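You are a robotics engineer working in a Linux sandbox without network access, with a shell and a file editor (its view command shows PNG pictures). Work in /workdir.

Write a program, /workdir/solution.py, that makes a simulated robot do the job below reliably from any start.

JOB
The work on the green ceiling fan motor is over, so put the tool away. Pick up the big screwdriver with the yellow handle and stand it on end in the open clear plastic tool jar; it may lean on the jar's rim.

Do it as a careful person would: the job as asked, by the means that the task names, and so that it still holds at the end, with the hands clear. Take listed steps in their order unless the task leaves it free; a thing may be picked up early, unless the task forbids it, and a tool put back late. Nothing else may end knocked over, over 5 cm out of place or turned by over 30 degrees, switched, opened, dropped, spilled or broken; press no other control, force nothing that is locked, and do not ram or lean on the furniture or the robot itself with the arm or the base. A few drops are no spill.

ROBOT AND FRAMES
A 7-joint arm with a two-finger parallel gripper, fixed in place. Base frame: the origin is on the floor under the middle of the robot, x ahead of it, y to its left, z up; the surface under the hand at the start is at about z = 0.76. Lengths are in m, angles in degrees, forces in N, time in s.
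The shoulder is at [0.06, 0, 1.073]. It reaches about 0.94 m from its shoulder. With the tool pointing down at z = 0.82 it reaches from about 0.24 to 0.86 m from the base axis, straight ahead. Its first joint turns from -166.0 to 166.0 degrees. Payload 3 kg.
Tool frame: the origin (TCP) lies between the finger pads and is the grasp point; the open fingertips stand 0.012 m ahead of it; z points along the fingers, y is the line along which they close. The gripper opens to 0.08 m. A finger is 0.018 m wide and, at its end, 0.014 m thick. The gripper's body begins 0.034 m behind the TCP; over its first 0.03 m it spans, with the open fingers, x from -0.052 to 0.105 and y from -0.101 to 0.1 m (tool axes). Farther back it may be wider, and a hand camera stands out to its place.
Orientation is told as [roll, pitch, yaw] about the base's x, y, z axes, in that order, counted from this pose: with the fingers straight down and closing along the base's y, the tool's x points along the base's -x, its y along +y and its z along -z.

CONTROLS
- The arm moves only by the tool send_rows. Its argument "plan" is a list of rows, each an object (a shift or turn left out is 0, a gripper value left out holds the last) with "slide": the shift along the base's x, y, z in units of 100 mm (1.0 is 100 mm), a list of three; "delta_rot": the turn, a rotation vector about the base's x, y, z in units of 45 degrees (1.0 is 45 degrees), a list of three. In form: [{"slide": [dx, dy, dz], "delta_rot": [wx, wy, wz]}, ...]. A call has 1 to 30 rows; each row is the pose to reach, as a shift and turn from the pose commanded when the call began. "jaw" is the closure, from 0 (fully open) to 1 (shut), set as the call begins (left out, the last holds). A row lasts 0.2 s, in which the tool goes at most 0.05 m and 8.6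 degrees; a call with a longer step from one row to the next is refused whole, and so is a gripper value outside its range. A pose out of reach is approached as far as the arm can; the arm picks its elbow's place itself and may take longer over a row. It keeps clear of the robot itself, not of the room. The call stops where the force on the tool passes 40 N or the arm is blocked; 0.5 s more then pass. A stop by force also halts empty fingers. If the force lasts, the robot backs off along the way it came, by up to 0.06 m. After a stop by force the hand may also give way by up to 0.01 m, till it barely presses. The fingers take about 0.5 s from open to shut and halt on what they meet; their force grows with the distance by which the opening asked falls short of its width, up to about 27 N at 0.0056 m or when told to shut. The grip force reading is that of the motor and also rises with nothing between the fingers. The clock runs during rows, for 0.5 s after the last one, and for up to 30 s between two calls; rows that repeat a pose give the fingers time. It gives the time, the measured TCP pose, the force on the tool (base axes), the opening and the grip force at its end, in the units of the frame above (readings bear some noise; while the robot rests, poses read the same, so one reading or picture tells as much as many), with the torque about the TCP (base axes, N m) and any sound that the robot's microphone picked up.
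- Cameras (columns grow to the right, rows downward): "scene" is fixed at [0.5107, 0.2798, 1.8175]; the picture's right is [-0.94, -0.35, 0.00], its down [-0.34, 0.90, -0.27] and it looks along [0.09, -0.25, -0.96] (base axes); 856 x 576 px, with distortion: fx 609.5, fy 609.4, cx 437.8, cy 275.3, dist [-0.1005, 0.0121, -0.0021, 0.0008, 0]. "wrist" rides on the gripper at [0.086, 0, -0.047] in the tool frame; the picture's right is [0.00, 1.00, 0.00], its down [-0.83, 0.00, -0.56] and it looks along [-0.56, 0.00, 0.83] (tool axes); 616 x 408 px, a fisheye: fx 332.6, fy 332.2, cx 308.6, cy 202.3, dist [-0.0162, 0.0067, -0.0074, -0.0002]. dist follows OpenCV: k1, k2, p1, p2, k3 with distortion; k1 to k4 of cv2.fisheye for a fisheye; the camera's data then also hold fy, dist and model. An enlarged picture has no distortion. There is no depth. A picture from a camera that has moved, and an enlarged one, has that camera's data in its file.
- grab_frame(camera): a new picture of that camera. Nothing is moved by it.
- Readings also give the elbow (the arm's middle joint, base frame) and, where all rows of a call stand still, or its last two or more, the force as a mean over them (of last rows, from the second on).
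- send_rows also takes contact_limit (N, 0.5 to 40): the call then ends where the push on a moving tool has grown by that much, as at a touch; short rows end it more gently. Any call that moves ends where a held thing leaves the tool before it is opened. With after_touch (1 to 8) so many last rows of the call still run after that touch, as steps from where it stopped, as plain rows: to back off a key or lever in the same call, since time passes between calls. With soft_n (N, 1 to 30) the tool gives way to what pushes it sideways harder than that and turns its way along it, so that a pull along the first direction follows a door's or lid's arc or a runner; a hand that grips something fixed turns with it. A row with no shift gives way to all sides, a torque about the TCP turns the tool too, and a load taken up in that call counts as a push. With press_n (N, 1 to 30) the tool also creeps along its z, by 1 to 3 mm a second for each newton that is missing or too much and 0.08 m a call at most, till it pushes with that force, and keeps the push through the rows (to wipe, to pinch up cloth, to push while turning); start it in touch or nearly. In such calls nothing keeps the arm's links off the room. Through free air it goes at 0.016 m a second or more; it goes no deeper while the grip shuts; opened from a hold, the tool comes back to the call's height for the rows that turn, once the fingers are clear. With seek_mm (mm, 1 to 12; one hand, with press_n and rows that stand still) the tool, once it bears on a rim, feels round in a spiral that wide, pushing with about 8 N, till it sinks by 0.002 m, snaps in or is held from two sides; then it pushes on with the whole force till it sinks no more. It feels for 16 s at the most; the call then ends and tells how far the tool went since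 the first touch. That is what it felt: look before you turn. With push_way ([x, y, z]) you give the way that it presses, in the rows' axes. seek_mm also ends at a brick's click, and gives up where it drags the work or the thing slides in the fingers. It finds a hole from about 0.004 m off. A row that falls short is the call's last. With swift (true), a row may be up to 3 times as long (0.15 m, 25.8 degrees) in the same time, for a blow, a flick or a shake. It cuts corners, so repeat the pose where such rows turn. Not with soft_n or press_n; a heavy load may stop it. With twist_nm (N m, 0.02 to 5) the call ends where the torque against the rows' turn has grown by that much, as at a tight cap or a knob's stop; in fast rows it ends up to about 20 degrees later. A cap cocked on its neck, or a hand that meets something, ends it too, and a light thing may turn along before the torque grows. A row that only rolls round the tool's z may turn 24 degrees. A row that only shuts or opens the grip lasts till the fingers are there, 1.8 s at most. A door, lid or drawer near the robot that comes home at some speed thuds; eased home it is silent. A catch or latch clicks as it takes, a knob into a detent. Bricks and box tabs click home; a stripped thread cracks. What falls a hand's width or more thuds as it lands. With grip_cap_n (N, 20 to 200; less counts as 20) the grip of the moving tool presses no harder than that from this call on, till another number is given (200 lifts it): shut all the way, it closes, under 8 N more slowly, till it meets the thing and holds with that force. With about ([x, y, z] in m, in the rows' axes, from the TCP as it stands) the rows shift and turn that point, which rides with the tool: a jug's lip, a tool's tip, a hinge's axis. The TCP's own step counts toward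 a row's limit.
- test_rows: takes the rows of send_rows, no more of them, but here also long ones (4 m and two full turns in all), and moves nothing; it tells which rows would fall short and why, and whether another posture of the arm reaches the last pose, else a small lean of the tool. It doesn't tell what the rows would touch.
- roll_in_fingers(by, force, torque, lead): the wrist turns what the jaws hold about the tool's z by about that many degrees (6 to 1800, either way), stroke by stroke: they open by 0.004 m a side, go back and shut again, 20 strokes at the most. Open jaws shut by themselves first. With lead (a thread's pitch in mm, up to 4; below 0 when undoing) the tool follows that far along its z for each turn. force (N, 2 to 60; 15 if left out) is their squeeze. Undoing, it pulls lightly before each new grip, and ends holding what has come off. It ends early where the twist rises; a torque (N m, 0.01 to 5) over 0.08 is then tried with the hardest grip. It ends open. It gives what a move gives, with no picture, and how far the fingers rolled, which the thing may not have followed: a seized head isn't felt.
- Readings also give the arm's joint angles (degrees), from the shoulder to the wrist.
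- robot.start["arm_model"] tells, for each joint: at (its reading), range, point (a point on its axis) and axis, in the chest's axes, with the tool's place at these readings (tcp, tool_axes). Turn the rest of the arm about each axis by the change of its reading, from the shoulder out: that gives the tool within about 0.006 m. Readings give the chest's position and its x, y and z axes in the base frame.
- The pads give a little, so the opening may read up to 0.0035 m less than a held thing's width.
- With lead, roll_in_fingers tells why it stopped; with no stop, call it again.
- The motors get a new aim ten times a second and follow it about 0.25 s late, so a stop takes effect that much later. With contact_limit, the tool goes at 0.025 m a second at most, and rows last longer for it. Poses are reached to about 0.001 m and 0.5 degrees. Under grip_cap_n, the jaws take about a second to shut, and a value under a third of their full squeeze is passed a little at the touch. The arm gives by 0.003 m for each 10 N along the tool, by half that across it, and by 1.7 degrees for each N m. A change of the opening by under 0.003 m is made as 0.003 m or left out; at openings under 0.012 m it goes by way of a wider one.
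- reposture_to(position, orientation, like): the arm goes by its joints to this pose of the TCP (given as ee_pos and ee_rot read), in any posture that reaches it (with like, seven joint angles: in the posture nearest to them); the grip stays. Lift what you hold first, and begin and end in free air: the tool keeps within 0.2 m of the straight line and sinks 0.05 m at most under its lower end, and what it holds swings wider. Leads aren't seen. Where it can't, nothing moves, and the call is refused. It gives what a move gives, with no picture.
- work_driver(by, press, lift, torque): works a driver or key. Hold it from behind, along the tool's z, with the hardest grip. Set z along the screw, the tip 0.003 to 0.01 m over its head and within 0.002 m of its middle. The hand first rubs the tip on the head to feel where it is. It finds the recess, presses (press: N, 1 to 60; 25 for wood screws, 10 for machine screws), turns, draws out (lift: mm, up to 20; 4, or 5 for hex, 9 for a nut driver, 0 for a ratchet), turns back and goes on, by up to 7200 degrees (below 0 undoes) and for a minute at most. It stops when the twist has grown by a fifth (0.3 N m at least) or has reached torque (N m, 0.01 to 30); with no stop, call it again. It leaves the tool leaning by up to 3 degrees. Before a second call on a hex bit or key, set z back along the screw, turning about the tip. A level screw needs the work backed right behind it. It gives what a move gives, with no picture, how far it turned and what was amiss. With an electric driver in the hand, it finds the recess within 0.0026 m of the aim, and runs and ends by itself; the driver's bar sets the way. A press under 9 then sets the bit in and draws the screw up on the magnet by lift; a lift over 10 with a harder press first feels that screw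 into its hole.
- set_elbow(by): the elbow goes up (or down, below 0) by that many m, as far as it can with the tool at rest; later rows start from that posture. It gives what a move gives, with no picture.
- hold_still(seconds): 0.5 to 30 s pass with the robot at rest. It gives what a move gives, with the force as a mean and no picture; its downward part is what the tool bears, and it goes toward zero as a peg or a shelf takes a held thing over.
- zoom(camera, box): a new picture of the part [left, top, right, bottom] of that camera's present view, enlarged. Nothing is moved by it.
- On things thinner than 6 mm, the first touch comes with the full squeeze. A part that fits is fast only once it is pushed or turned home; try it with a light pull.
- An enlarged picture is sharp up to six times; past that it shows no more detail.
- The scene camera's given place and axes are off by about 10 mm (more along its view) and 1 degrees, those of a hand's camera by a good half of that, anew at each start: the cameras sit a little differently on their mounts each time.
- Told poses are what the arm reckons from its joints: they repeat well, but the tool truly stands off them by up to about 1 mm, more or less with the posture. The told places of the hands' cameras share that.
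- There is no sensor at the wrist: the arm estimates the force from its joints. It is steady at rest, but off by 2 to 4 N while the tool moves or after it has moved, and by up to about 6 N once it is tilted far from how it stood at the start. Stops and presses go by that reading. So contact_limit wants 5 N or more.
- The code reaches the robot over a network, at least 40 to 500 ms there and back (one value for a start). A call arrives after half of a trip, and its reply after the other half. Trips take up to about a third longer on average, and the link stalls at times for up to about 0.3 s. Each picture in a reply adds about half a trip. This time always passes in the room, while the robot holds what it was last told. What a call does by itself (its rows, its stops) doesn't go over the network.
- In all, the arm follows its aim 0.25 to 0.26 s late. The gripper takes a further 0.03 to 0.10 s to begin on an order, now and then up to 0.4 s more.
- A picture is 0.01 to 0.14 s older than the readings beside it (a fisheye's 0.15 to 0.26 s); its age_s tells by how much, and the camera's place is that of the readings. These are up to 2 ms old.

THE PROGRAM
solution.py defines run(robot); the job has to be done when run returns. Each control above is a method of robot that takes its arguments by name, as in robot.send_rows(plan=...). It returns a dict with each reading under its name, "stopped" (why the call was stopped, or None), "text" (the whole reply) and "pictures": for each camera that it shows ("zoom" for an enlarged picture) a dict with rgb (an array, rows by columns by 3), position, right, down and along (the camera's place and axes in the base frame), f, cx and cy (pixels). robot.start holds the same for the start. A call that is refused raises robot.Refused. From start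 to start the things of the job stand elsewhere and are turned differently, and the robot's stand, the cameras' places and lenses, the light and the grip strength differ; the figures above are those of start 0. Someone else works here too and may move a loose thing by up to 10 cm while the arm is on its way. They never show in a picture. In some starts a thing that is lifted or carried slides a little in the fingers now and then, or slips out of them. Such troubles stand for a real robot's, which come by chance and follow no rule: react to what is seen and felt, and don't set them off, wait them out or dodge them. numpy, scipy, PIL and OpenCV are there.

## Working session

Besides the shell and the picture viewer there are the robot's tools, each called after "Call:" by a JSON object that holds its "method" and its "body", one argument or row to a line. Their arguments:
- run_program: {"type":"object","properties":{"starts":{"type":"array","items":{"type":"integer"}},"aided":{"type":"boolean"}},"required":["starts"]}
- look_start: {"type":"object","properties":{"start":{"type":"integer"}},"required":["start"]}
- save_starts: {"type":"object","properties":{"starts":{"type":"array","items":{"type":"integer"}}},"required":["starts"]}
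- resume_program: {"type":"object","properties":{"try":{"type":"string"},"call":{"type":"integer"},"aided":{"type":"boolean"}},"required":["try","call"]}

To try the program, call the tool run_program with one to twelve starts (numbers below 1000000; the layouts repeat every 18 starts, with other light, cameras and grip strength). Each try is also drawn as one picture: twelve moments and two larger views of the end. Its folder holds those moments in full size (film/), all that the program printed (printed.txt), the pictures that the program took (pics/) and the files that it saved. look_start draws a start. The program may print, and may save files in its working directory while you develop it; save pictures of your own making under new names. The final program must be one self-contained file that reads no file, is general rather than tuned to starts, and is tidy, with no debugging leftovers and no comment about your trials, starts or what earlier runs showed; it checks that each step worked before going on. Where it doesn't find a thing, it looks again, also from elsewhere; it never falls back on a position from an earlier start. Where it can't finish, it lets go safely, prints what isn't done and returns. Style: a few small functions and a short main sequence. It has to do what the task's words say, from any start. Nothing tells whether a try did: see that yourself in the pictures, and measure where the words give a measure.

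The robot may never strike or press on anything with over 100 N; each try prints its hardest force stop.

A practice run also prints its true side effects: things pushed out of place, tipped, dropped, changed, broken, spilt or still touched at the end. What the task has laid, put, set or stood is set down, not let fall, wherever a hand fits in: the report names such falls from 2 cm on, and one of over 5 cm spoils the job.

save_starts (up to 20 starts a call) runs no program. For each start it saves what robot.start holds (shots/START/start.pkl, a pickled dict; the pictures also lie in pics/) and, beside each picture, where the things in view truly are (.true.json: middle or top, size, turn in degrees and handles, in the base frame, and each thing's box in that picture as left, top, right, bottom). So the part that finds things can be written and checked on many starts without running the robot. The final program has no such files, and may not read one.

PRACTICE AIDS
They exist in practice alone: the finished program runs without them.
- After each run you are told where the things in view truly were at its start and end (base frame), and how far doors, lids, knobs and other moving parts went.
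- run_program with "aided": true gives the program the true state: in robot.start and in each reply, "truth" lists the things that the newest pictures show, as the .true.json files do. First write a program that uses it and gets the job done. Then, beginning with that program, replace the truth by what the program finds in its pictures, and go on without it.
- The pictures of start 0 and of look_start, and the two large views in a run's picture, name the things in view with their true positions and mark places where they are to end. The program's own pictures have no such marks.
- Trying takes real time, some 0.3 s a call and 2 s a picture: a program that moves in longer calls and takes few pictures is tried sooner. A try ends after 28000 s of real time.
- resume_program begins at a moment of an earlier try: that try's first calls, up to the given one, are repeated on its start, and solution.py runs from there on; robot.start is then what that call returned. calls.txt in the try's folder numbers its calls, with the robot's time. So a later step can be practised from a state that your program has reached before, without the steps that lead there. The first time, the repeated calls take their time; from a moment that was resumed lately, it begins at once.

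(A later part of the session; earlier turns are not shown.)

View /workdir/runs/007_start0/pics/009_zoom.png

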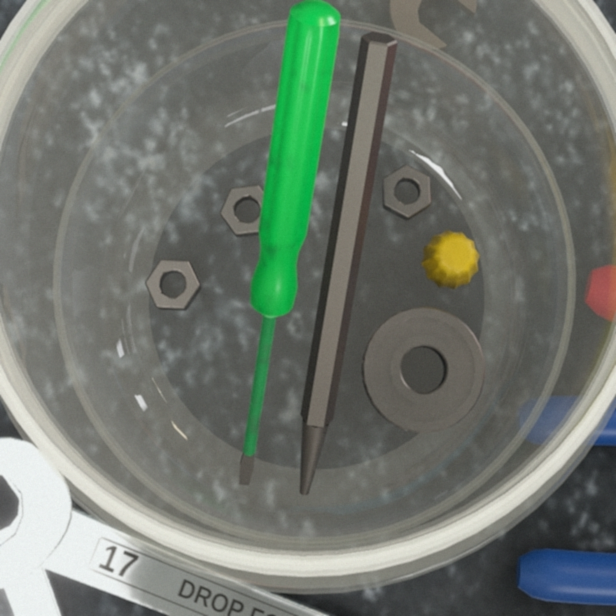

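Call:
{"method": "run_program", "body": {
  "starts": [1,2,3,4,5,6,9,12]
}}

```text
start 1: the program ran to its end; ended at 65 s after 36 calls; force stops 0; side effects: big screwdriver is still touched; picture: runs/008_start1/film.png
truly, at the start (base frame, m): yellow screwdriver middle [0.508, 0.385, 0.772], turned -160.0 degrees; plastic jar middle [0.815, 0.067, 0.85], turned -90.0 degrees
truly, at the end (base frame, m): yellow screwdriver middle [0.801, 0.092, 1.061], turned 120.0 degrees; plastic jar middle [0.815, 0.067, 0.85], turned -90.0 degrees; blue stool middle [0.946, -0.147, 0.985], turned -75.0 degrees; green screwdriver middle [0.824, 0.069, 0.814], turned 103.0 degrees; centre punch middle [0.81, 0.065, 0.802], turned 104.0 degrees; wire connector middle [0.785, 0.045, 0.772], turned -90.0 degrees; old bearing middle [0.781, 0.075, 0.769], turned -90.0 degrees; hex nut middle [0.841, 0.055, 0.767], turned -90.0 degrees; hex nut middle [0.851, 0.081, 0.767], turned -40.0 degrees; hex nut middle [0.803, 0.033, 0.767], turned -65.0 degrees; big spanner middle [0.796, 0.147, 0.766], turned -177.0 degrees; small spanner middle [0.831, 0.185, 0.762], turned 138.0 degrees; blue pliers handle middle [0.686, 0.06, 0.766], turned to 0.0 degrees (shut 0.0, open 32.0); ring spanner middle [0.884, 0.191, 0.767], turned -62.0 degrees; blue pliers middle [0.671, 0.072, 0.766], turned -159.0 degrees; red pliers middle [0.66, 0.02, 0.77], turned -179.0 degrees
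truly, parts that move: blue pliers handle turns from 0 (shut) to 32 (open) degrees: 0 at the start, 0 to 0 on the way, 0 at the end; green motor shaft turns from 0 (shut) to 360 (open) degrees: -0 at the start, -0 to -0 on the way, -0 at the end; red pliers handle turns from 0 (shut) to 32 (open) degrees: -0 at the start, -0 to -0 on the way, -0 at the end
1.1465   0.     106.    ] [-0.0003  0.0003  0.0002  0.3352 -0.2887 -0.1998] w 0.0226 F [-0.1, -2.9, -3.3] q [18.1, -5.2, 4.1, 127.8, 18.1, 61.5, -108.5] None
   held 0.3476 [ 0.0269  0.0007 -0.0039 20.5427] from butt 0.0265 tip [-0.2026  0.0007  0.0821]
   go 50.7 [  0.5049   0.2281   1.05   301.1465   0.      16.    ] [-0.0001  0.0006  0.0006 -0.0704  0.1674  0.1992] w 0.0226 F [-3.9, -1.5, -1.1] q [27.0, 9.0, 23.6, 125.0, -67.7, 94.5, -42.3] None
   held 0.3267 [ 0.0273  0.0008 -0.0045 24.3516] from butt 0.0268 tip [-0.1959  0.0008  0.0965]
   go 54.1 [  0.6702   0.3076   1.185  301.1465   0.      16.    ] [-0.0001 -0.      0.0002  0.1378  0.1109  0.0996] w 0.0226 F [-3.6, -4.0, -0.8] q [30.2, 29.7, 19.4, 78.9, -78.6, 102.5, -67.8] None
   mouth [0.813 0.071 0.94 ] 0.5557113
   jar moved [-0.002  0.003  0.   ]
   held 0.3406 [ 0.0275  0.0009 -0.0048 24.6178] from butt 0.027 tip [-0.1952  0.0009  0.0972]
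   go 59.0 [  0.8054   0.0844   1.183  301.1465  -0.      24.6178] [ 0.0003 -0.      0.0005  0.035   0.0839  0.182 ] w 0.0226 F [-4.1, -1.9, 1.5] q [9.7, 27.8, 12.2, 79.1, -73.9, 75.3, -78.4] None
   held 0.3282 [ 0.0275  0.0006 -0.0045 24.3366] from butt 0.0269 tip [-0.1957  0.0006  0.0964]
   go 61.2 [  0.8051   0.0844   1.1831 301.1465  -0.      24.3366] [ 0.0005  0.0002  0.     -0.082   0.1646 -0.0371] w 0.0226 F [-4.0, -1.1, 0.5] q [9.9, 27.8, 12.1, 79.4, -74.4, 75.3, -78.0] None
   go 63.5 [  0.8117   0.0746   1.0878 301.1465  -0.2849  29.5156] [-0.0045  0.0073  0.0707 -0.0269  0.1985 -3.9157] w 0.0226 F [-2.6, -2.6, 0.8] q [9.4, 28.7, 11.9, 80.6, -73.8, 74.0, -76.7] stopped in row 1: the force on the tool changed by as much as was asked; the commanded pose now lies on the row's line, as far along as the tool got
   time: 63.5
ee_pos: [0.8072, 0.0819, 1.1585]
ee_rot: [0.2, 64.4, 121.3]
contact_force: [-2.6, -2.6, 0.8]
wrist_torque: [0.17, -0.17, 0.21]
width: 0.0226
grasp_force: 42.7
joint angles: [9.4, 28.7, 11.9, 80.6, -73.8, 74.0, -76.7]
elbow: [0.277, 0.0531, 1.3111]
joints allow a turn about the tool's z of: [190.0, -130.0]
chest position: [0.0, 0.0, 1.0731]
chest axes: [[1.0, 0.0, 0.0], [0.0, 1.0, 0.0], [0.0, 0.0, 1.0]]
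stopped in row 1: the force on the tool changed by as much as was asked; the commanded pose now lies on the row's line, as far along as the tool got
Not done: a move was cut short: stopped in row 1: the force on the tool changed by as much as was asked; the commanded pose now lies on the row's line, as far along as the tool got

start 2: the program ran to its end; ended at 39 s after 26 calls; force stops 0; side effects: none; picture: runs/008_start2/film.png
truly, at the start (base frame, m): yellow screwdriver middle [0.622, 0.338, 0.772], turned -81.0 degrees; plastic jar middle [0.815, 0.117, 0.85], turned -90.0 degrees
truly, at the end (base frame, m): yellow screwdriver middle [0.699, 0.399, 0.772], turned -57.0 degrees; plastic jar middle [0.815, 0.117, 0.85], turned -90.0 degrees; cover screw middle [0.821, 0.487, 0.801], turned -90.0 degrees; small screwdriver middle [0.792, 0.298, 0.765], turned 64.0 degrees; brown wire middle [0.885, 0.466, 0.828]; yellow wire middle [0.893, 0.467, 0.828]; terminal block middle [0.882, 0.51, 0.821], turned 154.0 degrees; green motor shaft middle [0.893, 0.442, 0.794], turned to -0.0 degrees (shut 0.0, open 360.0); green fan motor middle [0.893, 0.442, 0.79], turned -90.0 degrees; cover screw middle [0.892, 0.358, 0.801], turned -90.0 degrees; green wire middle [0.929, 0.475, 0.831]; small spanner middle [0.831, 0.235, 0.762], turned 138.0 degrees; cream wire middle [0.935, 0.486, 0.832]; big spanner middle [0.796, 0.197, 0.766], turned -177.0 degrees; hex screw middle [0.897, 0.332, 0.764], turned 145.0 degrees; blue pliers middle [0.671, 0.122, 0.766], turned -159.0 degrees
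truly, parts that move: blue pliers handle turns from 0 (shut) to 32 (open) degrees: 0 at the start, 0 to 0 on the way, 0 at the end; red pliers handle turns from 0 (shut) to 32 (open) degrees: -0 at the start, -0 to -0 on the way, -0 at the end; green motor shaft turns from 0 (shut) to 360 (open) degrees: -0 at the start, -0 to -0 on the way, -0 at the end
.5, -10.5, 56.2, 74.6] None
   go 26.3 [  0.6046   0.433    1.0154  98.9468   0.     106.    ] [ 0.0001 -0.0003 -0.0001 -0.0468  0.     -0.2   ] w 0.08 F [-1.1, -3.0, -0.9] q [60.8, 37.7, -26.5, 75.4, 2.1, 77.8, 118.6] None
   seat [-0.0004 -0.0038  0.0047 -0.0034 -0.0062  0.002 ] [218, 123, 190, 215, 157, 43] 0.7119
   lying? 1.1425 0 [ 0.6188  0.3617 99.1381  0.0804]
   lying? 0.4791 0.76580715 [  0.6031   0.4593 279.0737  -0.0202]
   go 29.0 [  0.6072   0.4336   0.8554  99.0737   0.     106.    ] [ 0.0002 -0.0005 -0.0003 -0.1012  0.0961  0.    ] w 0.08 F [0.0, -1.8, -1.5] q [60.6, 49.2, -25.7, 81.0, 6.6, 61.9, 119.1] None
   lying? 0.9124 0 [ 0.6191  0.3587 99.1184 -0.1166]
   lying? 0.4239 0.5819235 [  0.6032   0.4578 278.9922  -0.2814]
   go 30.4 [  0.6073   0.4322   0.8254  98.9922   0.     106.    ] [-0.0002  0.0002 -0.0002  0.0078  0.     -0.    ] w 0.08 F [-1.8, -1.4, -1.2] q [60.1, 51.8, -24.9, 80.9, 7.1, 59.4, 119.4] None
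   go 33.5 [  0.6073   0.4322   0.7754  98.9922   0.     106.    ] [-0.0002  0.0001 -0.0003 -0.0197  0.0961  0.    ] w 0.08 F [-1.5, -0.6, -1.9] q [64.3, 59.5, -31.1, 79.0, 16.4, 56.8, 115.7] None
   jaws 0 0.0226 25.0
   held 0.2313 [ 0.0269  0.0001 -0.0079 29.4322] from butt 0.0273 tip [-0.1864  0.0001  0.1125]
   go 36.8 [  0.6073   0.4322   0.8054  98.9922   0.     106.    ] [-0.0002  0.0002  0.      0.0078  0.     -0.1   ] w 0.0226 F [-0.6, -1.5, -4.1] q [65.1, 56.3, -32.0, 80.2, 15.4, 58.8, 115.5] None
   held 0.1815 [ 0.0269  0.0003 -0.0077 29.9649] from butt 0.0272 tip [-0.1854  0.0003  0.1146]
   go 38.6 [  0.6073   0.4322   1.01    98.9922   0.     106.    ] [-0.0004 -0.0003 -0.0652 -0.0197  0.0961  0.    ] w 0.0 F [-1.4, -0.7, -0.6] q [67.2, 44.4, -35.5, 79.4, 10.7, 70.7, 115.1] stopped in row 5: the held thing left the tool; the commanded pose is now the measured one
   time: 38.6
ee_pos: [0.6069, 0.4319, 0.9448]
ee_rot: [-0.1, -16.0, -81.0]
contact_force: [-1.4, -0.7, -0.6]
wrist_torque: [0.03, -0.15, 0.1]
width: 0.0
grasp_force: 18.1
joint angles: [67.2, 44.4, -35.5, 79.4, 10.7, 70.7, 115.1]
elbow: [0.2079, 0.229, 1.252]
joints allow a turn about the tool's z of: [20.0, -350.0]
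chest position: [0.0, 0.0002, 1.0732]
chest axes: [[1.0, 0.0, -0.0001], [0.0, 1.0, -0.0001], [0.0001, 0.0001, 1.0]]
heard: thud
stopped in row 5: the held thing left the tool; the commanded pose is now the measured one
Not done: a move was cut short: stopped in row 5: the held thing left the tool; the commanded pose is now the measured one

start 3: the program ran to its end; ended at 83 s after 52 calls; force stops 0; side effects: none; picture: runs/008_start3/film.png
truly, at the start (base frame, m): yellow screwdriver middle [0.697, 0.404, 0.772], turned -65.0 degrees; plastic jar middle [0.865, 0.067, 0.85], turned -90.0 degrees
truly, at the end (base frame, m): yellow screwdriver middle [0.859, 0.077, 0.874], turned 127.0 degrees; plastic jar middle [0.862, 0.082, 0.85], turned -79.0 degrees; green screwdriver middle [0.87, 0.086, 0.814], turned 114.0 degrees; small screwdriver middle [0.842, 0.248, 0.765], turned 64.0 degrees; centre punch middle [0.857, 0.079, 0.802], turned 115.0 degrees; cover screw middle [0.942, 0.308, 0.801], turned -90.0 degrees; big spanner middle [0.846, 0.147, 0.766], turned -177.0 degrees; small spanner middle [0.881, 0.185, 0.762], turned 138.0 degrees; brown wire middle [0.935, 0.416, 0.828]; old bearing middle [0.827, 0.083, 0.769], turned -79.0 degrees; yellow wire middle [0.943, 0.417, 0.828]; blue pliers middle [0.721, 0.072, 0.766], turned -159.0 degrees; cover screw middle [0.871, 0.437, 0.801], turned -90.0 degrees; ring spanner middle [0.934, 0.191, 0.767], turned -62.0 degrees; blue pliers handle middle [0.736, 0.06, 0.766], turned to -0.0 degrees (shut 0.0, open 32.0); hex nut middle [0.894, 0.102, 0.767], turned -29.0 degrees
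truly, parts that move: green motor shaft turns from 0 (shut) to 360 (open) degrees: -0 at the start, -0 to -0 on the way, -0 at the end; blue pliers handle turns from 0 (shut) to 32 (open) degrees: 0 at the start, 0 to 0 on the way, -0 at the end; red pliers handle turns from 0 (shut) to 32 (open) degrees: -0 at the start, -0 to -0 on the way, -0 at the end
.0005  0.     -0.0653  0.0545 -0.2001] w 0.0223 F [1.3, -0.6, -0.7] q [29.4, 39.5, 19.8, 64.7, -83.2, 102.5, -73.3] None
   mouth [0.864 0.072 0.94 ] 0.54062915
   jar moved [-0.001  0.005  0.   ]
   held 0.485 [ 0.0246  0.     -0.0031 23.0936] from butt 0.0239 tip [-0.2008  0.      0.093 ]
   go 54.8 [  0.8542   0.0823   1.1861 300.7578  -0.      23.0936] [-0.0007  0.     -0.0003 -0.0341 -0.1167 -0.1939] w 0.0223 F [0.7, -1.0, -1.1] q [7.6, 39.5, 17.3, 62.5, -79.5, 79.0, -83.2] None
   held 0.4554 [ 0.0248 -0.0003 -0.0033 22.6832] from butt 0.0241 tip [-0.2013 -0.0003  0.0912]
   go 56.0 [  0.8541   0.0819   1.1859 300.7578  -0.      22.6832] [-0.0001  0.0005  0.0003 -0.042  -0.0778  0.2167] w 0.0223 F [1.6, -0.9, -0.9] q [7.6, 39.6, 17.2, 62.3, -79.5, 79.0, -83.3] None
   go 60.6 [  0.8614   0.0724   1.0906 300.7578  -0.6438  27.8255] [-0.0001  0.0004  0.0003 -0.1417 -0.2363 -0.2384] w 0.0223 F [0.0, -2.4, -0.4] q [5.9, 43.5, 16.4, 66.3, -77.3, 74.5, -78.2] None
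   go 65.1 [  0.8781   0.051    1.0015 300.7578  -2.2502  40.1389] [-0.0001 -0.0001 -0.0005 -0.0066  0.1896 -0.0829] w 0.0223 F [1.3, -0.5, 0.3] q [0.2, 52.4, 21.1, 60.6, -71.1, 70.2, -82.5] None
   held 0.5451 [ 0.0246 -0.0002 -0.0034 22.7397] from butt 0.024 tip [-0.2014 -0.0002  0.0914]
   mouth [0.862 0.073 0.94 ] 0.14724675
   go 67.0 [  0.8756   0.0544   0.9898 300.7578  -2.0916  39.0331] [-0.0003 -0.0003 -0.0002 -0.0198  0.011   0.0204] w 0.0223 F [0.7, -2.2, 0.0] q [0.8, 52.4, 20.3, 62.2, -72.2, 69.7, -80.4] None
   go 72.5 [  0.8756   0.0544   0.9668 300.7578  -2.0916  39.0331] [ 0.0003 -0.0004  0.0018 -0.0386  0.0697  0.1231] w 0.0223 F [2.0, -3.1, 3.9] q [1.1, 53.9, 19.6, 62.3, -72.6, 68.6, -79.0] None
   go 73.5 [  0.8756   0.0544   0.9658 300.7578  -2.0916  39.0331] [ 0.0007 -0.0008  0.0025 -0.0351  0.0654  0.2231] w 0.0223 F [2.0, -3.2, 5.3] q [1.0, 54.0, 19.7, 62.1, -72.5, 68.6, -79.2] None
   touch -0.012
   held 0.5093 [ 0.0242  0.0003 -0.0033 22.4262] from butt 0.0237 tip [-0.2022  0.0003  0.0902]
   jaws 0.03 0.0302 0.0
   jaws 0.042 0.0425 0.2
   jaws 0.056 0.0565 0.1
   jaws 0.08 0.0799 0.1
   go 80.7 [  0.8398   0.1146   0.9858 300.7578  -2.0916  39.0331] [ 0.0003  0.0002 -0.0001 -0.0126  0.0021  0.2203] w 0.0799 F [0.4, -1.8, 0.9] q [4.8, 48.3, 20.7, 69.2, -71.0, 72.5, -74.8] None
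   go 82.8 [  0.7627   0.2389   1.1    300.7578   0.      40.    ] [ 0.0001  0.0002  0.0002  0.0884 -0.1278 -0.3002] w 0.0799 F [0.9, 0.3, 0.6] q [14.0, 37.6, 24.7, 71.1, -65.2, 85.7, -73.5] None

start 4: the program ran to its end; ended at 72 s after 49 calls; force stops 0; side effects: none; picture: runs/008_start4/film.png
truly, at the start (base frame, m): yellow screwdriver middle [0.529, 0.31, 0.772], turned -141.0 degrees; plastic jar middle [0.815, 0.067, 0.85], turned -90.0 degrees
truly, at the end (base frame, m): yellow screwdriver middle [0.816, 0.098, 0.874], turned 91.0 degrees; plastic jar middle [0.816, 0.1, 0.85], turned -66.0 degrees; green screwdriver middle [0.823, 0.106, 0.814], turned 127.0 degrees; small screwdriver middle [0.792, 0.248, 0.765], turned 64.0 degrees; centre punch middle [0.812, 0.096, 0.802], turned 128.0 degrees; big spanner middle [0.794, 0.161, 0.766], turned -169.0 degrees; cover screw middle [0.892, 0.308, 0.801], turned -90.0 degrees; small spanner middle [0.831, 0.185, 0.762], turned 138.0 degrees; old bearing middle [0.782, 0.093, 0.769], turned -66.0 degrees; brown wire middle [0.885, 0.416, 0.828]; blue pliers middle [0.671, 0.072, 0.766], turned -159.0 degrees; cover screw middle [0.821, 0.437, 0.801], turned -90.0 degrees; ring spanner middle [0.884, 0.191, 0.767], turned -62.0 degrees; hex nut middle [0.844, 0.126, 0.767], turned -16.0 degrees; blue pliers handle middle [0.686, 0.06, 0.766], turned to 0.0 degrees (shut 0.0, open 32.0); wire connector middle [0.798, 0.067, 0.772], turned -66.0 degrees
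truly, parts that move: green motor shaft turns from 0 (shut) to 360 (open) degrees: -0 at the start, -0 to -0 on the way, -0 at the end; blue pliers handle turns from 0 (shut) to 32 (open) degrees: 0 at the start, 0 to 0 on the way, 0 at the end; red pliers handle turns from 0 (shut) to 32 (open) degrees: -0 at the start, -0 to -0 on the way, -0 at the end
62] from butt 0.0282 tip [-0.1992  0.0021  0.0858]
   go 48.0 [  0.8259   0.0756   1.1818 300.9894  -0.      21.4762] [-0.0004  0.0003  0.0002 -0.2032  0.073  -0.0763] w 0.0226 F [6.1, -1.2, -2.0] q [15.7, 31.2, 3.1, 74.9, -73.6, 73.3, -78.8] None
   go 52.6 [  0.8146   0.0731   1.0859 300.9894   4.9114  19.8168] [ 0.0007  0.0001 -0.0001 -0.1134 -0.21    0.0565] w 0.0226 F [5.9, -2.8, -1.2] q [16.5, 32.3, 1.1, 85.7, -79.2, 68.2, -61.8] None
   go 57.1 [  0.7893   0.0676   0.9956 300.9894  16.7242  15.9148] [-0.0002  0.0003 -0.0001  0.1185  0.0063  0.2471] w 0.0226 F [6.2, -4.1, -3.7] q [18.8, 34.1, -1.7, 96.3, -88.9, 65.5, -34.8] None
   held 0.2739 [ 0.0266  0.0022 -0.0069 37.1644] from butt 0.0254 tip [-0.1686  0.0022  0.1411]
   mouth [0.816 0.064 0.94 ] 0.2790785
   go 58.9 [  0.7909   0.0715   0.9863 300.9894  15.6038  31.964 ] [-0.0002  0.0002  0.0005 -0.0029  0.1628 -0.1903] w 0.0226 F [3.5, -2.3, -2.2] q [12.4, 31.1, 1.9, 97.4, -79.3, 52.5, -44.3] None
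   go 63.7 [  0.7909   0.0715   0.9633 300.9894  15.6038  31.964 ] [ 0.0002 -0.0004  0.0059 -0.2071  0.031   0.0957] w 0.0226 F [5.2, -2.8, -0.9] q [12.5, 32.8, 1.6, 97.1, -79.9, 52.0, -43.0] stopped in row 21: the force on the tool changed by as much as was asked; the commanded pose now lies on the row's line, as far along as the tool got
   time: 63.7
ee_pos: [0.7911, 0.0711, 0.9692]
ee_rot: [-27.8, 54.7, 97.5]
contact_force: [5.2, -2.8, -0.9]
wrist_torque: [0.19, 0.1, -0.07]
width: 0.0226
grasp_force: 45.0
joint angles: [12.5, 32.8, 1.6, 97.1, -79.9, 52.0, -43.0]
elbow: [0.2941, 0.0539, 1.294]
joints allow a turn about the tool's z of: [160.0, -160.0]
chest position: [0.0001, 0.0001, 1.0729]
chest axes: [[1.0, 0.0, 0.0], [0.0, 1.0, 0.0], [0.0, 0.0, 1.0]]
stopped in row 21: the force on the tool changed by as much as was asked; the commanded pose now lies on the row's line, as far along as the tool got
   touch -0.0051
   held 0.2869 [ 0.0286  0.0018 -0.0048 23.3204] from butt 0.0282 tip [-0.1964  0.0018  0.0922]
   jaws 0.03 0.0303 0.1
   jaws 0.042 0.0425 0.1
   jaws 0.056 0.0562 0.0
   jaws 0.08 0.0799 0.1
   go 70.1 [  0.7553   0.1312   0.9892 300.7822  15.6348  32.0597] [-0.0003  0.0003  0.      0.      0.      0.    ] w 0.0799 F [4.5, -1.5, -2.2] q [17.1, 28.4, 4.2, 100.9, -77.0, 58.0, -42.0] None
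   go 71.9 [  0.713    0.2375   1.1    300.9894   0.      40.    ] [-0.0008  0.0002 -0.0004  0.3871  0.0644  0.1   ] w 0.0799 F [2.7, -2.8, -1.2] q [22.4, 26.0, 12.1, 86.4, -56.7, 79.1, -70.5] None

start 5: the program ran to its end; ended at 43 s after 28 calls; force stops 0; side effects: none; picture: runs/008_start5/film.png
truly, at the start (base frame, m): yellow screwdriver middle [0.543, 0.331, 0.772], turned -176.0 degrees; plastic jar middle [0.815, 0.067, 0.85], turned -90.0 degrees
truly, at the end (base frame, m): yellow screwdriver middle [0.409, 0.358, 0.772], turned 121.0 degrees; plastic jar middle [0.815, 0.067, 0.85], turned -90.0 degrees; blue pliers middle [0.671, 0.072, 0.766], turned -159.0 degrees; blue pliers handle middle [0.686, 0.06, 0.766], turned to 0.0 degrees (shut 0.0, open 32.0); red pliers middle [0.66, 0.02, 0.77], turned -179.0 degrees; pry bar middle [0.558, -0.038, 0.767], turned -162.0 degrees; red pliers handle middle [0.668, -0.003, 0.773], turned to -0.0 degrees (shut 0.0, open 32.0); small screwdriver middle [0.792, 0.248, 0.765], turned 64.0 degrees; big spanner middle [0.796, 0.147, 0.766], turned -177.0 degrees; old bearing middle [0.781, 0.075, 0.769], turned -90.0 degrees; centre punch middle [0.81, 0.065, 0.802], turned 104.0 degrees; green screwdriver middle [0.824, 0.069, 0.814], turned 103.0 degrees; small spanner middle [0.831, 0.185, 0.762], turned 138.0 degrees; wire connector middle [0.785, 0.045, 0.772], turned -90.0 degrees
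truly, parts that move: blue pliers handle turns from 0 (shut) to 32 (open) degrees: 0 at the start, 0 to 0 on the way, 0 at the end; red pliers handle turns from 0 (shut) to 32 (open) degrees: -0 at the start, -0 to -0 on the way, -0 at the end; green motor shaft turns from 0 (shut) to 360 (open) degrees: -0 at the start, -0 to -0 on the way, -0 at the end
0.0001 -0.0002  0.1792  0.      0.    ] w 0.0799 F [-0.3, 0.3, -1.7] q [38.3, 45.1, -13.0, 82.4, 16.8, 69.0, -164.2] None
   lying? 1.1358 0 [ 0.5659  0.3305  3.5978 -0.6758]
   lying? 0.6049 0.4980662 [  0.6661   0.3368 183.6211  -0.7572]
   go 26.9 [  0.6402   0.3351   0.8254 363.6211   0.     106.    ] [ 0.0001 -0.0001  0.      0.1789  0.     -0.1   ] w 0.0799 F [0.7, 0.8, -1.4] q [39.0, 48.2, -13.9, 82.0, 18.4, 66.8, -165.2] None
   go 30.0 [  0.6402   0.3351   0.7754 363.6211   0.     106.    ] [-0.0002  0.0007 -0.0002  0.1789  0.     -0.1   ] w 0.0799 F [0.4, 0.8, -2.0] q [37.8, 53.2, -12.3, 80.6, 18.7, 62.9, -165.5] None
   jaws 0 0.0224 31.8
   held 0.7088 [ 0.0265  0.0015 -0.0118 42.2237] from butt 0.0275 tip [-0.155   0.0015  0.1529]
   go 33.6 [  0.6402   0.3351   0.8054 363.6211   0.     106.    ] [-0.0005  0.0003 -0.0003  0.1789  0.     -0.1   ] w 0.0224 F [-0.1, 1.1, -2.8] q [37.9, 49.9, -12.3, 81.8, 17.7, 64.9, -164.9] None
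   held 0.6262 [ 0.0248  0.0016 -0.0042 23.0824] from butt 0.0244 tip [-0.2006  0.0016  0.0918]
   go 36.3 [  0.6402   0.3351   1.01   363.6211   0.     106.    ] [ 0.0002  0.0002  0.0001  0.1789  0.     -0.1   ] w 0.0224 F [-0.5, -0.4, -2.3] q [39.0, 35.6, -15.2, 75.2, 14.6, 85.5, -161.5] None
   go 39.2 [  0.5055   0.227    1.05   300.9959   0.     106.    ] [ 0.0001  0.0003 -0.0005  0.1589 -0.1923 -0.0999] w 0.0224 F [-0.1, -0.5, -2.4] q [42.7, -5.5, -20.2, 128.0, 15.9, 60.7, -106.8] None
   held 0.4164 [ 0.0255  0.0019 -0.0034 21.3944] from butt 0.0249 tip [-0.2027  0.0019  0.086 ]
   go 42.2 [  0.5055   0.227    1.05   300.9959   0.      16.    ] [ 0.0005  0.0001  0.0001 -0.0519  0.3169 36.3993] w 0.0 F [0.9, 0.4, 0.2] q [43.9, -3.4, -5.0, 128.5, -41.3, 67.2, -61.1] stopped in row 9: the held thing left the tool; the commanded pose is now the measured one
   time: 42.2
ee_pos: [0.506, 0.2271, 1.0501]
ee_rot: [-0.4, 37.6, 120.7]
contact_force: [0.9, 0.4, 0.2]
wrist_torque: [-0.28, 0.16, -0.23]
width: 0.0
grasp_force: 25.1
joint angles: [43.9, -3.4, -5.0, 128.5, -41.3, 67.2, -61.1]
elbow: [0.1109, 0.039, 1.3929]
joints allow a turn about the tool's z of: [180.0, -140.0]
chest position: [0.0002, 0.0, 1.0731]
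chest axes: [[1.0, -0.0001, -0.0001], [0.0001, 1.0, -0.0002], [0.0001, 0.0002, 1.0]]
heard: thud, thud
stopped in row 9: the held thing left the tool; the commanded pose is now the measured one
Not done: a move was cut short: stopped in row 9: the held thing left the tool; the commanded pose is now the measured one

start 6: the program ran to its end; ended at 87 s after 51 calls; force stops 0; side effects: none; picture: runs/008_start6/film.png
truly, at the start (base frame, m): yellow screwdriver middle [0.611, 0.368, 0.772], turned -71.0 degrees; plastic jar middle [0.865, 0.067, 0.85], turned -90.0 degrees
truly, at the end (base frame, m): yellow screwdriver middle [0.858, 0.068, 0.876], turned 56.0 degrees; plastic jar middle [0.866, 0.067, 0.85], turned -90.0 degrees; small screwdriver middle [0.842, 0.248, 0.765], turned 64.0 degrees; green screwdriver middle [0.875, 0.069, 0.814], turned 103.0 degrees; cover screw middle [0.942, 0.308, 0.801], turned -90.0 degrees; big spanner middle [0.846, 0.147, 0.766], turned -177.0 degrees; centre punch middle [0.86, 0.065, 0.802], turned 104.0 degrees; small spanner middle [0.881, 0.185, 0.762], turned 138.0 degrees; cover screw middle [0.871, 0.437, 0.801], turned -90.0 degrees; blue pliers middle [0.721, 0.072, 0.766], turned -159.0 degrees; ring spanner middle [0.934, 0.191, 0.767], turned -62.0 degrees; old bearing middle [0.832, 0.075, 0.769], turned -90.0 degrees; blue pliers handle middle [0.736, 0.06, 0.766], turned to 0.0 degrees (shut 0.0, open 32.0); hex screw middle [0.947, 0.282, 0.764], turned 145.0 degrees; green motor shaft middle [0.943, 0.392, 0.794], turned to -0.0 degrees (shut 0.0, open 360.0); green fan motor middle [0.943, 0.392, 0.79], turned -90.0 degrees
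truly, parts that move: green motor shaft turns from 0 (shut) to 360 (open) degrees: -0 at the start, -0 to -0 on the way, -0 at the end; blue pliers handle turns from 0 (shut) to 32 (open) degrees: 0 at the start, 0 to 0 on the way, 0 at the end; red pliers handle turns from 0 (shut) to 32 (open) degrees: -0 at the start, -0 to -0 on the way, -0 at the end
 butt 0.0228 tip [-0.1984  0.0004  0.1002]
   go 61.5 [  0.8714   0.0781   1.1872 301.0591  -0.      25.4865] [-0.0001  0.0005 -0.0005  0.0605 -0.0864  0.1133] w 0.0224 F [1.0, -1.5, -0.2] q [25.3, 43.9, -16.3, 55.2, -54.2, 69.4, -91.3] None
   go 66.2 [  0.8596   0.0755   1.0911 301.0591   4.9094  23.8212] [-0.      0.0004 -0.0002  0.0457 -0.1814 -0.0603] w 0.0224 F [1.0, -2.1, 0.6] q [28.2, 41.6, -18.8, 72.1, -61.0, 60.2, -72.6] None
   go 70.9 [  0.8332   0.0698   1.0004 301.0591  16.7177  19.9051] [-0.0003  0.0005 -0.      0.2183 -0.291   0.1402] w 0.0224 F [1.6, -1.6, -0.7] q [32.7, 41.8, -23.5, 86.1, -72.5, 52.3, -43.9] None
   held 0.4907 [ 0.0228  0.0001 -0.0046 24.9318] from butt 0.0226 tip [-0.1994  0.0001  0.0986]
   mouth [0.864 0.065 0.94 ] 0.31919897
   go 73.1 [  0.837    0.0708   0.9889 301.0591  15.5977  19.7126] [-0.0005  0.0003 -0.0004  0.1998  0.0639  0.0242] w 0.0224 F [2.0, -3.0, 0.5] q [32.4, 43.7, -23.3, 84.7, -72.3, 52.6, -44.1] None
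   go 76.8 [  0.837    0.0708   0.9659 301.0591  15.5977  19.7126] [-0.0005  0.0002  0.0129  0.1729  0.1918  0.0541] w 0.0224 F [1.2, -2.7, 1.4] q [32.3, 44.6, -23.3, 84.6, -72.5, 52.4, -43.2] stopped in row 15: the force on the tool changed by as much as was asked; the commanded pose now lies on the row's line, as far along as the tool got
   time: 76.8
ee_pos: [0.8365, 0.071, 0.9788]
ee_rot: [-39.9, 64.9, 84.1]
contact_force: [1.2, -2.7, 1.4]
wrist_torque: [0.07, -0.13, -0.1]
width: 0.0224
grasp_force: 38.9
joint angles: [32.3, 44.6, -23.3, 84.6, -72.5, 52.4, -43.2]
elbow: [0.31, 0.1201, 1.2452]
joints allow a turn about the tool's z of: [210.0, -160.0]
chest position: [-0.0001, -0.0001, 1.0728]
chest axes: [[1.0, 0.0, 0.0], [0.0, 1.0, 0.0], [0.0, 0.0, 1.0]]
stopped in row 15: the force on the tool changed by as much as was asked; the commanded pose now lies on the row's line, as far along as the tool got
   touch 0.0019
   held 0.4915 [ 0.0234  0.0001 -0.0054 26.4424] from butt 0.0233 tip [-0.196   0.0001  0.1037]
   jaws 0.03 0.0306 0.1
   jaws 0.042 0.0425 0.1
   jaws 0.056 0.0554 0.1
   jaws 0.08 0.0794 0.1
   go 84.6 [  0.8002   0.1309   0.9988 301.232   15.7894  19.7667] [ 0.0001  0.0007 -0.0004  0.      0.      0.    ] w 0.0794 F [2.0, -2.9, 1.2] q [38.2, 39.8, -21.6, 88.9, -71.3, 58.6, -42.7] None
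   go 87.0 [  0.7588   0.2423   1.1    301.0591   0.      40.    ] [-0.0003  0.0003  0.      0.1806 -0.3849 -0.1015] w 0.0794 F [0.1, -2.4, -0.1] q [37.0, 34.8, -9.5, 73.5, -46.4, 76.0, -78.8] None

start 9: the program ran to its end; ended at 103 s after 69 calls; force stops 0; side effects: none; picture: runs/008_start9/film.png
truly, at the start (base frame, m): yellow screwdriver middle [0.686, 0.39, 0.772], turned -97.0 degrees; plastic jar middle [0.815, 0.067, 0.85], turned -90.0 degrees; pry bar middle [0.558, -0.037, 0.767], turned -162.0 degrees
truly, at the end (base frame, m): yellow screwdriver middle [0.808, 0.071, 0.876], turned 36.0 degrees; plastic jar middle [0.816, 0.067, 0.85], turned -90.0 degrees; small screwdriver middle [0.792, 0.248, 0.765], turned 64.0 degrees; green screwdriver middle [0.825, 0.069, 0.814], turned 103.0 degrees; cover screw middle [0.892, 0.308, 0.801], turned -90.0 degrees; big spanner middle [0.796, 0.147, 0.766], turned -177.0 degrees; centre punch middle [0.81, 0.065, 0.802], turned 104.0 degrees; small spanner middle [0.831, 0.185, 0.762], turned 138.0 degrees; brown wire middle [0.885, 0.416, 0.828]; blue pliers middle [0.671, 0.072, 0.766], turned -159.0 degrees; cover screw middle [0.821, 0.437, 0.801], turned -90.0 degrees; ring spanner middle [0.884, 0.191, 0.767], turned -62.0 degrees; old bearing middle [0.782, 0.075, 0.769], turned -90.0 degrees; blue pliers handle middle [0.686, 0.06, 0.766], turned to 0.0 degrees (shut 0.0, open 32.0); hex screw middle [0.897, 0.282, 0.764], turned 145.0 degrees; small washer middle [0.897, 0.257, 0.761], turned -30.0 degrees
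truly, parts that move: blue pliers handle turns from 0 (shut) to 32 (open) degrees: 0 at the start, 0 to 0 on the way, 0 at the end; green motor shaft turns from 0 (shut) to 360 (open) degrees: -0 at the start, -0 to -0 on the way, -0 at the end; red pliers handle turns from 0 (shut) to 32 (open) degrees: -0 at the start, -0 to -0 on the way, -0 at the end
m butt 0.0292 tip [-0.1985  0.      0.0848]
   go 79.3 [  0.8238   0.0748   1.1808 301.0712  -0.      21.7127] [ 0.0002  0.0001  0.0001 -0.0925  0.1109 -0.0129] w 0.0225 F [-0.4, -0.7, -2.9] q [17.2, 30.6, 0.7, 75.9, -72.3, 72.1, -78.8] None
   go 84.0 [  0.8127   0.0718   1.0848 301.0712   4.9871  20.302 ] [-0.0002 -0.0005 -0.0002  0.0759 -0.2449  0.0764] w 0.0225 F [1.2, -2.8, -3.9] q [18.0, 31.6, -1.1, 86.9, -78.0, 66.7, -61.8] None
   go 88.5 [  0.7879   0.065    0.9943 301.0712  16.9684  16.9866] [-0.0005 -0.0001  0.0003 -0.0608  0.1326  0.1113] w 0.0225 F [0.7, 0.5, -4.2] q [20.1, 33.5, -3.9, 97.0, -87.8, 63.5, -34.6] None
   held 0.379 [ 0.0288 -0.0004 -0.0053 21.5742] from butt 0.0287 tip [-0.199  -0.0004  0.0848]
   mouth [0.817 0.066 0.94 ] 0.12285549
   go 90.5 [  0.7913   0.0661   0.9829 301.0712  15.8334  17.1546] [-0.0001  0.0002 -0.0006 -0.1565 -0.0767 -0.0433] w 0.0225 F [0.8, -3.6, -4.3] q [20.1, 35.5, -3.9, 95.6, -87.6, 63.8, -35.5] None
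   go 93.5 [  0.7913   0.0661   0.9599 301.0712  15.8334  17.1546] [-0.0003  0.      0.0154 -0.179   0.0484 -0.0196] w 0.0225 F [0.3, -2.6, -3.4] q [20.2, 36.1, -4.0, 95.5, -87.8, 63.7, -34.7] stopped in row 12: the force on the tool changed by as much as was asked; the commanded pose now lies on the row's line, as far along as the tool got
   time: 93.5
ee_pos: [0.791, 0.0661, 0.9753]
ee_rot: [-44.0, 66.8, 79.3]
contact_force: [0.3, -2.6, -3.4]
wrist_torque: [-0.34, -0.43, 0.22]
width: 0.0225
grasp_force: 36.9
joint angles: [20.2, 36.1, -4.0, 95.5, -87.8, 63.7, -34.7]
elbow: [0.2989, 0.0821, 1.2799]
joints allow a turn about the tool's z of: [150.0, -170.0]
chest position: [0.0001, 0.0001, 1.0729]
chest axes: [[1.0, 0.0, 0.0], [0.0, 1.0, 0.0], [0.0, 0.0, 1.0]]
stopped in row 12: the force on the tool changed by as much as was asked; the commanded pose now lies on the row's line, as far along as the tool got
   touch 0.0044
   held 0.4393 [ 0.0289 -0.0004 -0.0054 21.7594] from butt 0.0288 tip [-0.1986 -0.0004  0.0855]
   jaws 0.03 0.0294 0.2
   jaws 0.042 0.0416 0.1
   jaws 0.056 0.0557 0.2
   jaws 0.08 0.0796 0.1
   go 100.5 [  0.7551   0.1262   0.9953 300.8922  15.8819  17.135 ] [-0.0001  0.0004 -0.0002  0.      0.      0.    ] w 0.0796 F [-0.2, -1.1, -2.8] q [25.0, 32.2, -1.5, 99.0, -84.4, 69.8, -35.0] None
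   go 102.5 [  0.7118   0.2383   1.1    301.0712   0.      40.    ] [-0.0006  0.0006  0.0002  0.2288  0.      0.1   ] w 0.0796 F [1.0, -0.8, -2.5] q [24.8, 25.7, 9.0, 86.5, -55.4, 78.5, -71.0] None

start 12: the program ran to its end; ended at 100 s after 51 calls; force stops 0; side effects: none; picture: runs/008_start12/film.png
truly, at the start (base frame, m): yellow screwdriver middle [0.617, 0.369, 0.772], turned -92.0 degrees; plastic jar middle [0.815, 0.067, 0.85], turned -90.0 degrees
truly, at the end (base frame, m): yellow screwdriver middle [0.812, 0.074, 0.876], turned -137.0 degrees; plastic jar middle [0.815, 0.067, 0.85], turned -90.0 degrees; small screwdriver middle [0.792, 0.248, 0.765], turned 64.0 degrees; green screwdriver middle [0.825, 0.069, 0.814], turned 103.0 degrees; cover screw middle [0.892, 0.308, 0.801], turned -90.0 degrees; big spanner middle [0.796, 0.147, 0.766], turned -177.0 degrees; centre punch middle [0.81, 0.065, 0.802], turned 104.0 degrees; small spanner middle [0.831, 0.185, 0.762], turned 138.0 degrees; brown wire middle [0.885, 0.416, 0.828]; blue pliers middle [0.671, 0.072, 0.766], turned -159.0 degrees; cover screw middle [0.821, 0.437, 0.801], turned -90.0 degrees; old bearing middle [0.781, 0.076, 0.769], turned -89.0 degrees; ring spanner middle [0.884, 0.191, 0.767], turned -62.0 degrees; blue pliers handle middle [0.686, 0.06, 0.766], turned to 0.0 degrees (shut 0.0, open 32.0); hex screw middle [0.897, 0.282, 0.764], turned 145.0 degrees; green motor shaft middle [0.893, 0.392, 0.794], turned to -0.0 degrees (shut 0.0, open 360.0)
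truly, parts that move: blue pliers handle turns from 0 (shut) to 32 (open) degrees: 0 at the start, 0 to 0 on the way, 0 at the end; green motor shaft turns from 0 (shut) to 360 (open) degrees: -0 at the start, -0 to -0 on the way, -0 at the end; red pliers handle turns from 0 (shut) to 32 (open) degrees: -0 at the start, -0 to -0 on the way, -0 at the end
om butt 0.0251 tip [-0.2013 -0.0002  0.0888]
   go 70.8 [  0.8063   0.0608   1.1849 300.9959  -0.      22.0638] [ 0.0005  0.0001  0.0004 -0.045  -0.2622 -0.0652] w 0.0228 F [-2.9, 1.3, -0.6] q [51.6, 33.7, -48.3, 83.7, -48.3, 56.8, -85.0] None
   go 75.7 [  0.8113   0.0715   1.0887 300.9959  -4.3036  19.1959] [-0.0004  0.0001  0.0004 -0.1656  0.0454  0.2613] w 0.0228 F [-2.6, 0.0, -0.2] q [52.0, 42.2, -48.0, 86.2, -49.3, 54.4, -79.0] None
   go 80.6 [  0.8225   0.0953   0.9977 300.9959 -14.7425  12.4222] [0.0004 0.0002 0.0003 0.1259 0.151  0.195 ] w 0.0228 F [-1.6, 0.8, -1.5] q [50.3, 55.3, -45.2, 79.8, -51.5, 58.1, -79.3] None
   held 0.3433 [ 0.0258 -0.0001 -0.0035 23.0134] from butt 0.0251 tip [-0.1997 -0.0001  0.0923]
   mouth [0.817 0.067 0.94 ] 0.2314114
   go 83.6 [  0.8206   0.0918   0.9859 300.9959 -13.7433  14.0015] [ 0.0003  0.0006 -0.0002 -0.0392  0.0843 -0.2341] w 0.0228 F [-2.6, 1.1, 0.1] q [49.9, 55.5, -44.6, 80.4, -50.9, 57.4, -78.0] None
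   go 87.4 [  0.8206   0.0918   0.9629 300.9959 -13.7433  14.0015] [ 0.0008  0.0005  0.0137 -0.0392  0.0605 -0.2578] w 0.0228 F [-1.6, 0.6, 0.2] q [49.5, 56.4, -44.2, 80.1, -50.9, 57.3, -77.4] stopped in row 15: the force on the tool changed by as much as was asked; the commanded pose now lies on the row's line, as far along as the tool got
   time: 87.4
ee_pos: [0.8214, 0.0923, 0.9766]
ee_rot: [45.7, 70.7, 165.0]
contact_force: [-1.6, 0.6, 0.2]
wrist_torque: [-0.3, -0.02, -0.07]
width: 0.0228
grasp_force: 23.5
joint angles: [49.5, 56.4, -44.2, 80.1, -50.9, 57.3, -77.4]
elbow: [0.2961, 0.188, 1.1989]
joints allow a turn about the tool's z of: [230.0, -130.0]
chest position: [-0.0001, 0.0001, 1.073]
chest axes: [[1.0, 0.0, 0.0], [0.0, 1.0, 0.0], [0.0, 0.0, 1.0]]
stopped in row 15: the force on the tool changed by as much as was asked; the commanded pose now lies on the row's line, as far along as the tool got
   touch 0.0027
   held 0.3607 [ 0.0258 -0.     -0.0037 22.9789] from butt 0.0252 tip [-0.1998 -0.      0.0919]
   jaws 0.03 0.0296 0.2
   jaws 0.042 0.0418 0.1
   jaws 0.056 0.0559 0.5
   jaws 0.08 0.0798 0.3
   go 96.6 [  0.7854   0.1523   0.9966 300.9567 -13.6828  13.7437] [-0.0008  0.0002 -0.0002  0.     -0.0237 -0.0237] w 0.0798 F [-1.5, -1.0, -0.1] q [56.3, 52.2, -43.3, 83.3, -50.7, 63.3, -77.0] None
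   go 99.3 [  0.712    0.2374   1.1    300.9959   0.      40.    ] [-0.0005 -0.     -0.0009  0.3041  0.      0.2   ] w 0.0798 F [-3.2, 0.7, -0.2] q [60.1, 29.4, -36.4, 88.5, -35.7, 68.0, -79.4] None
```

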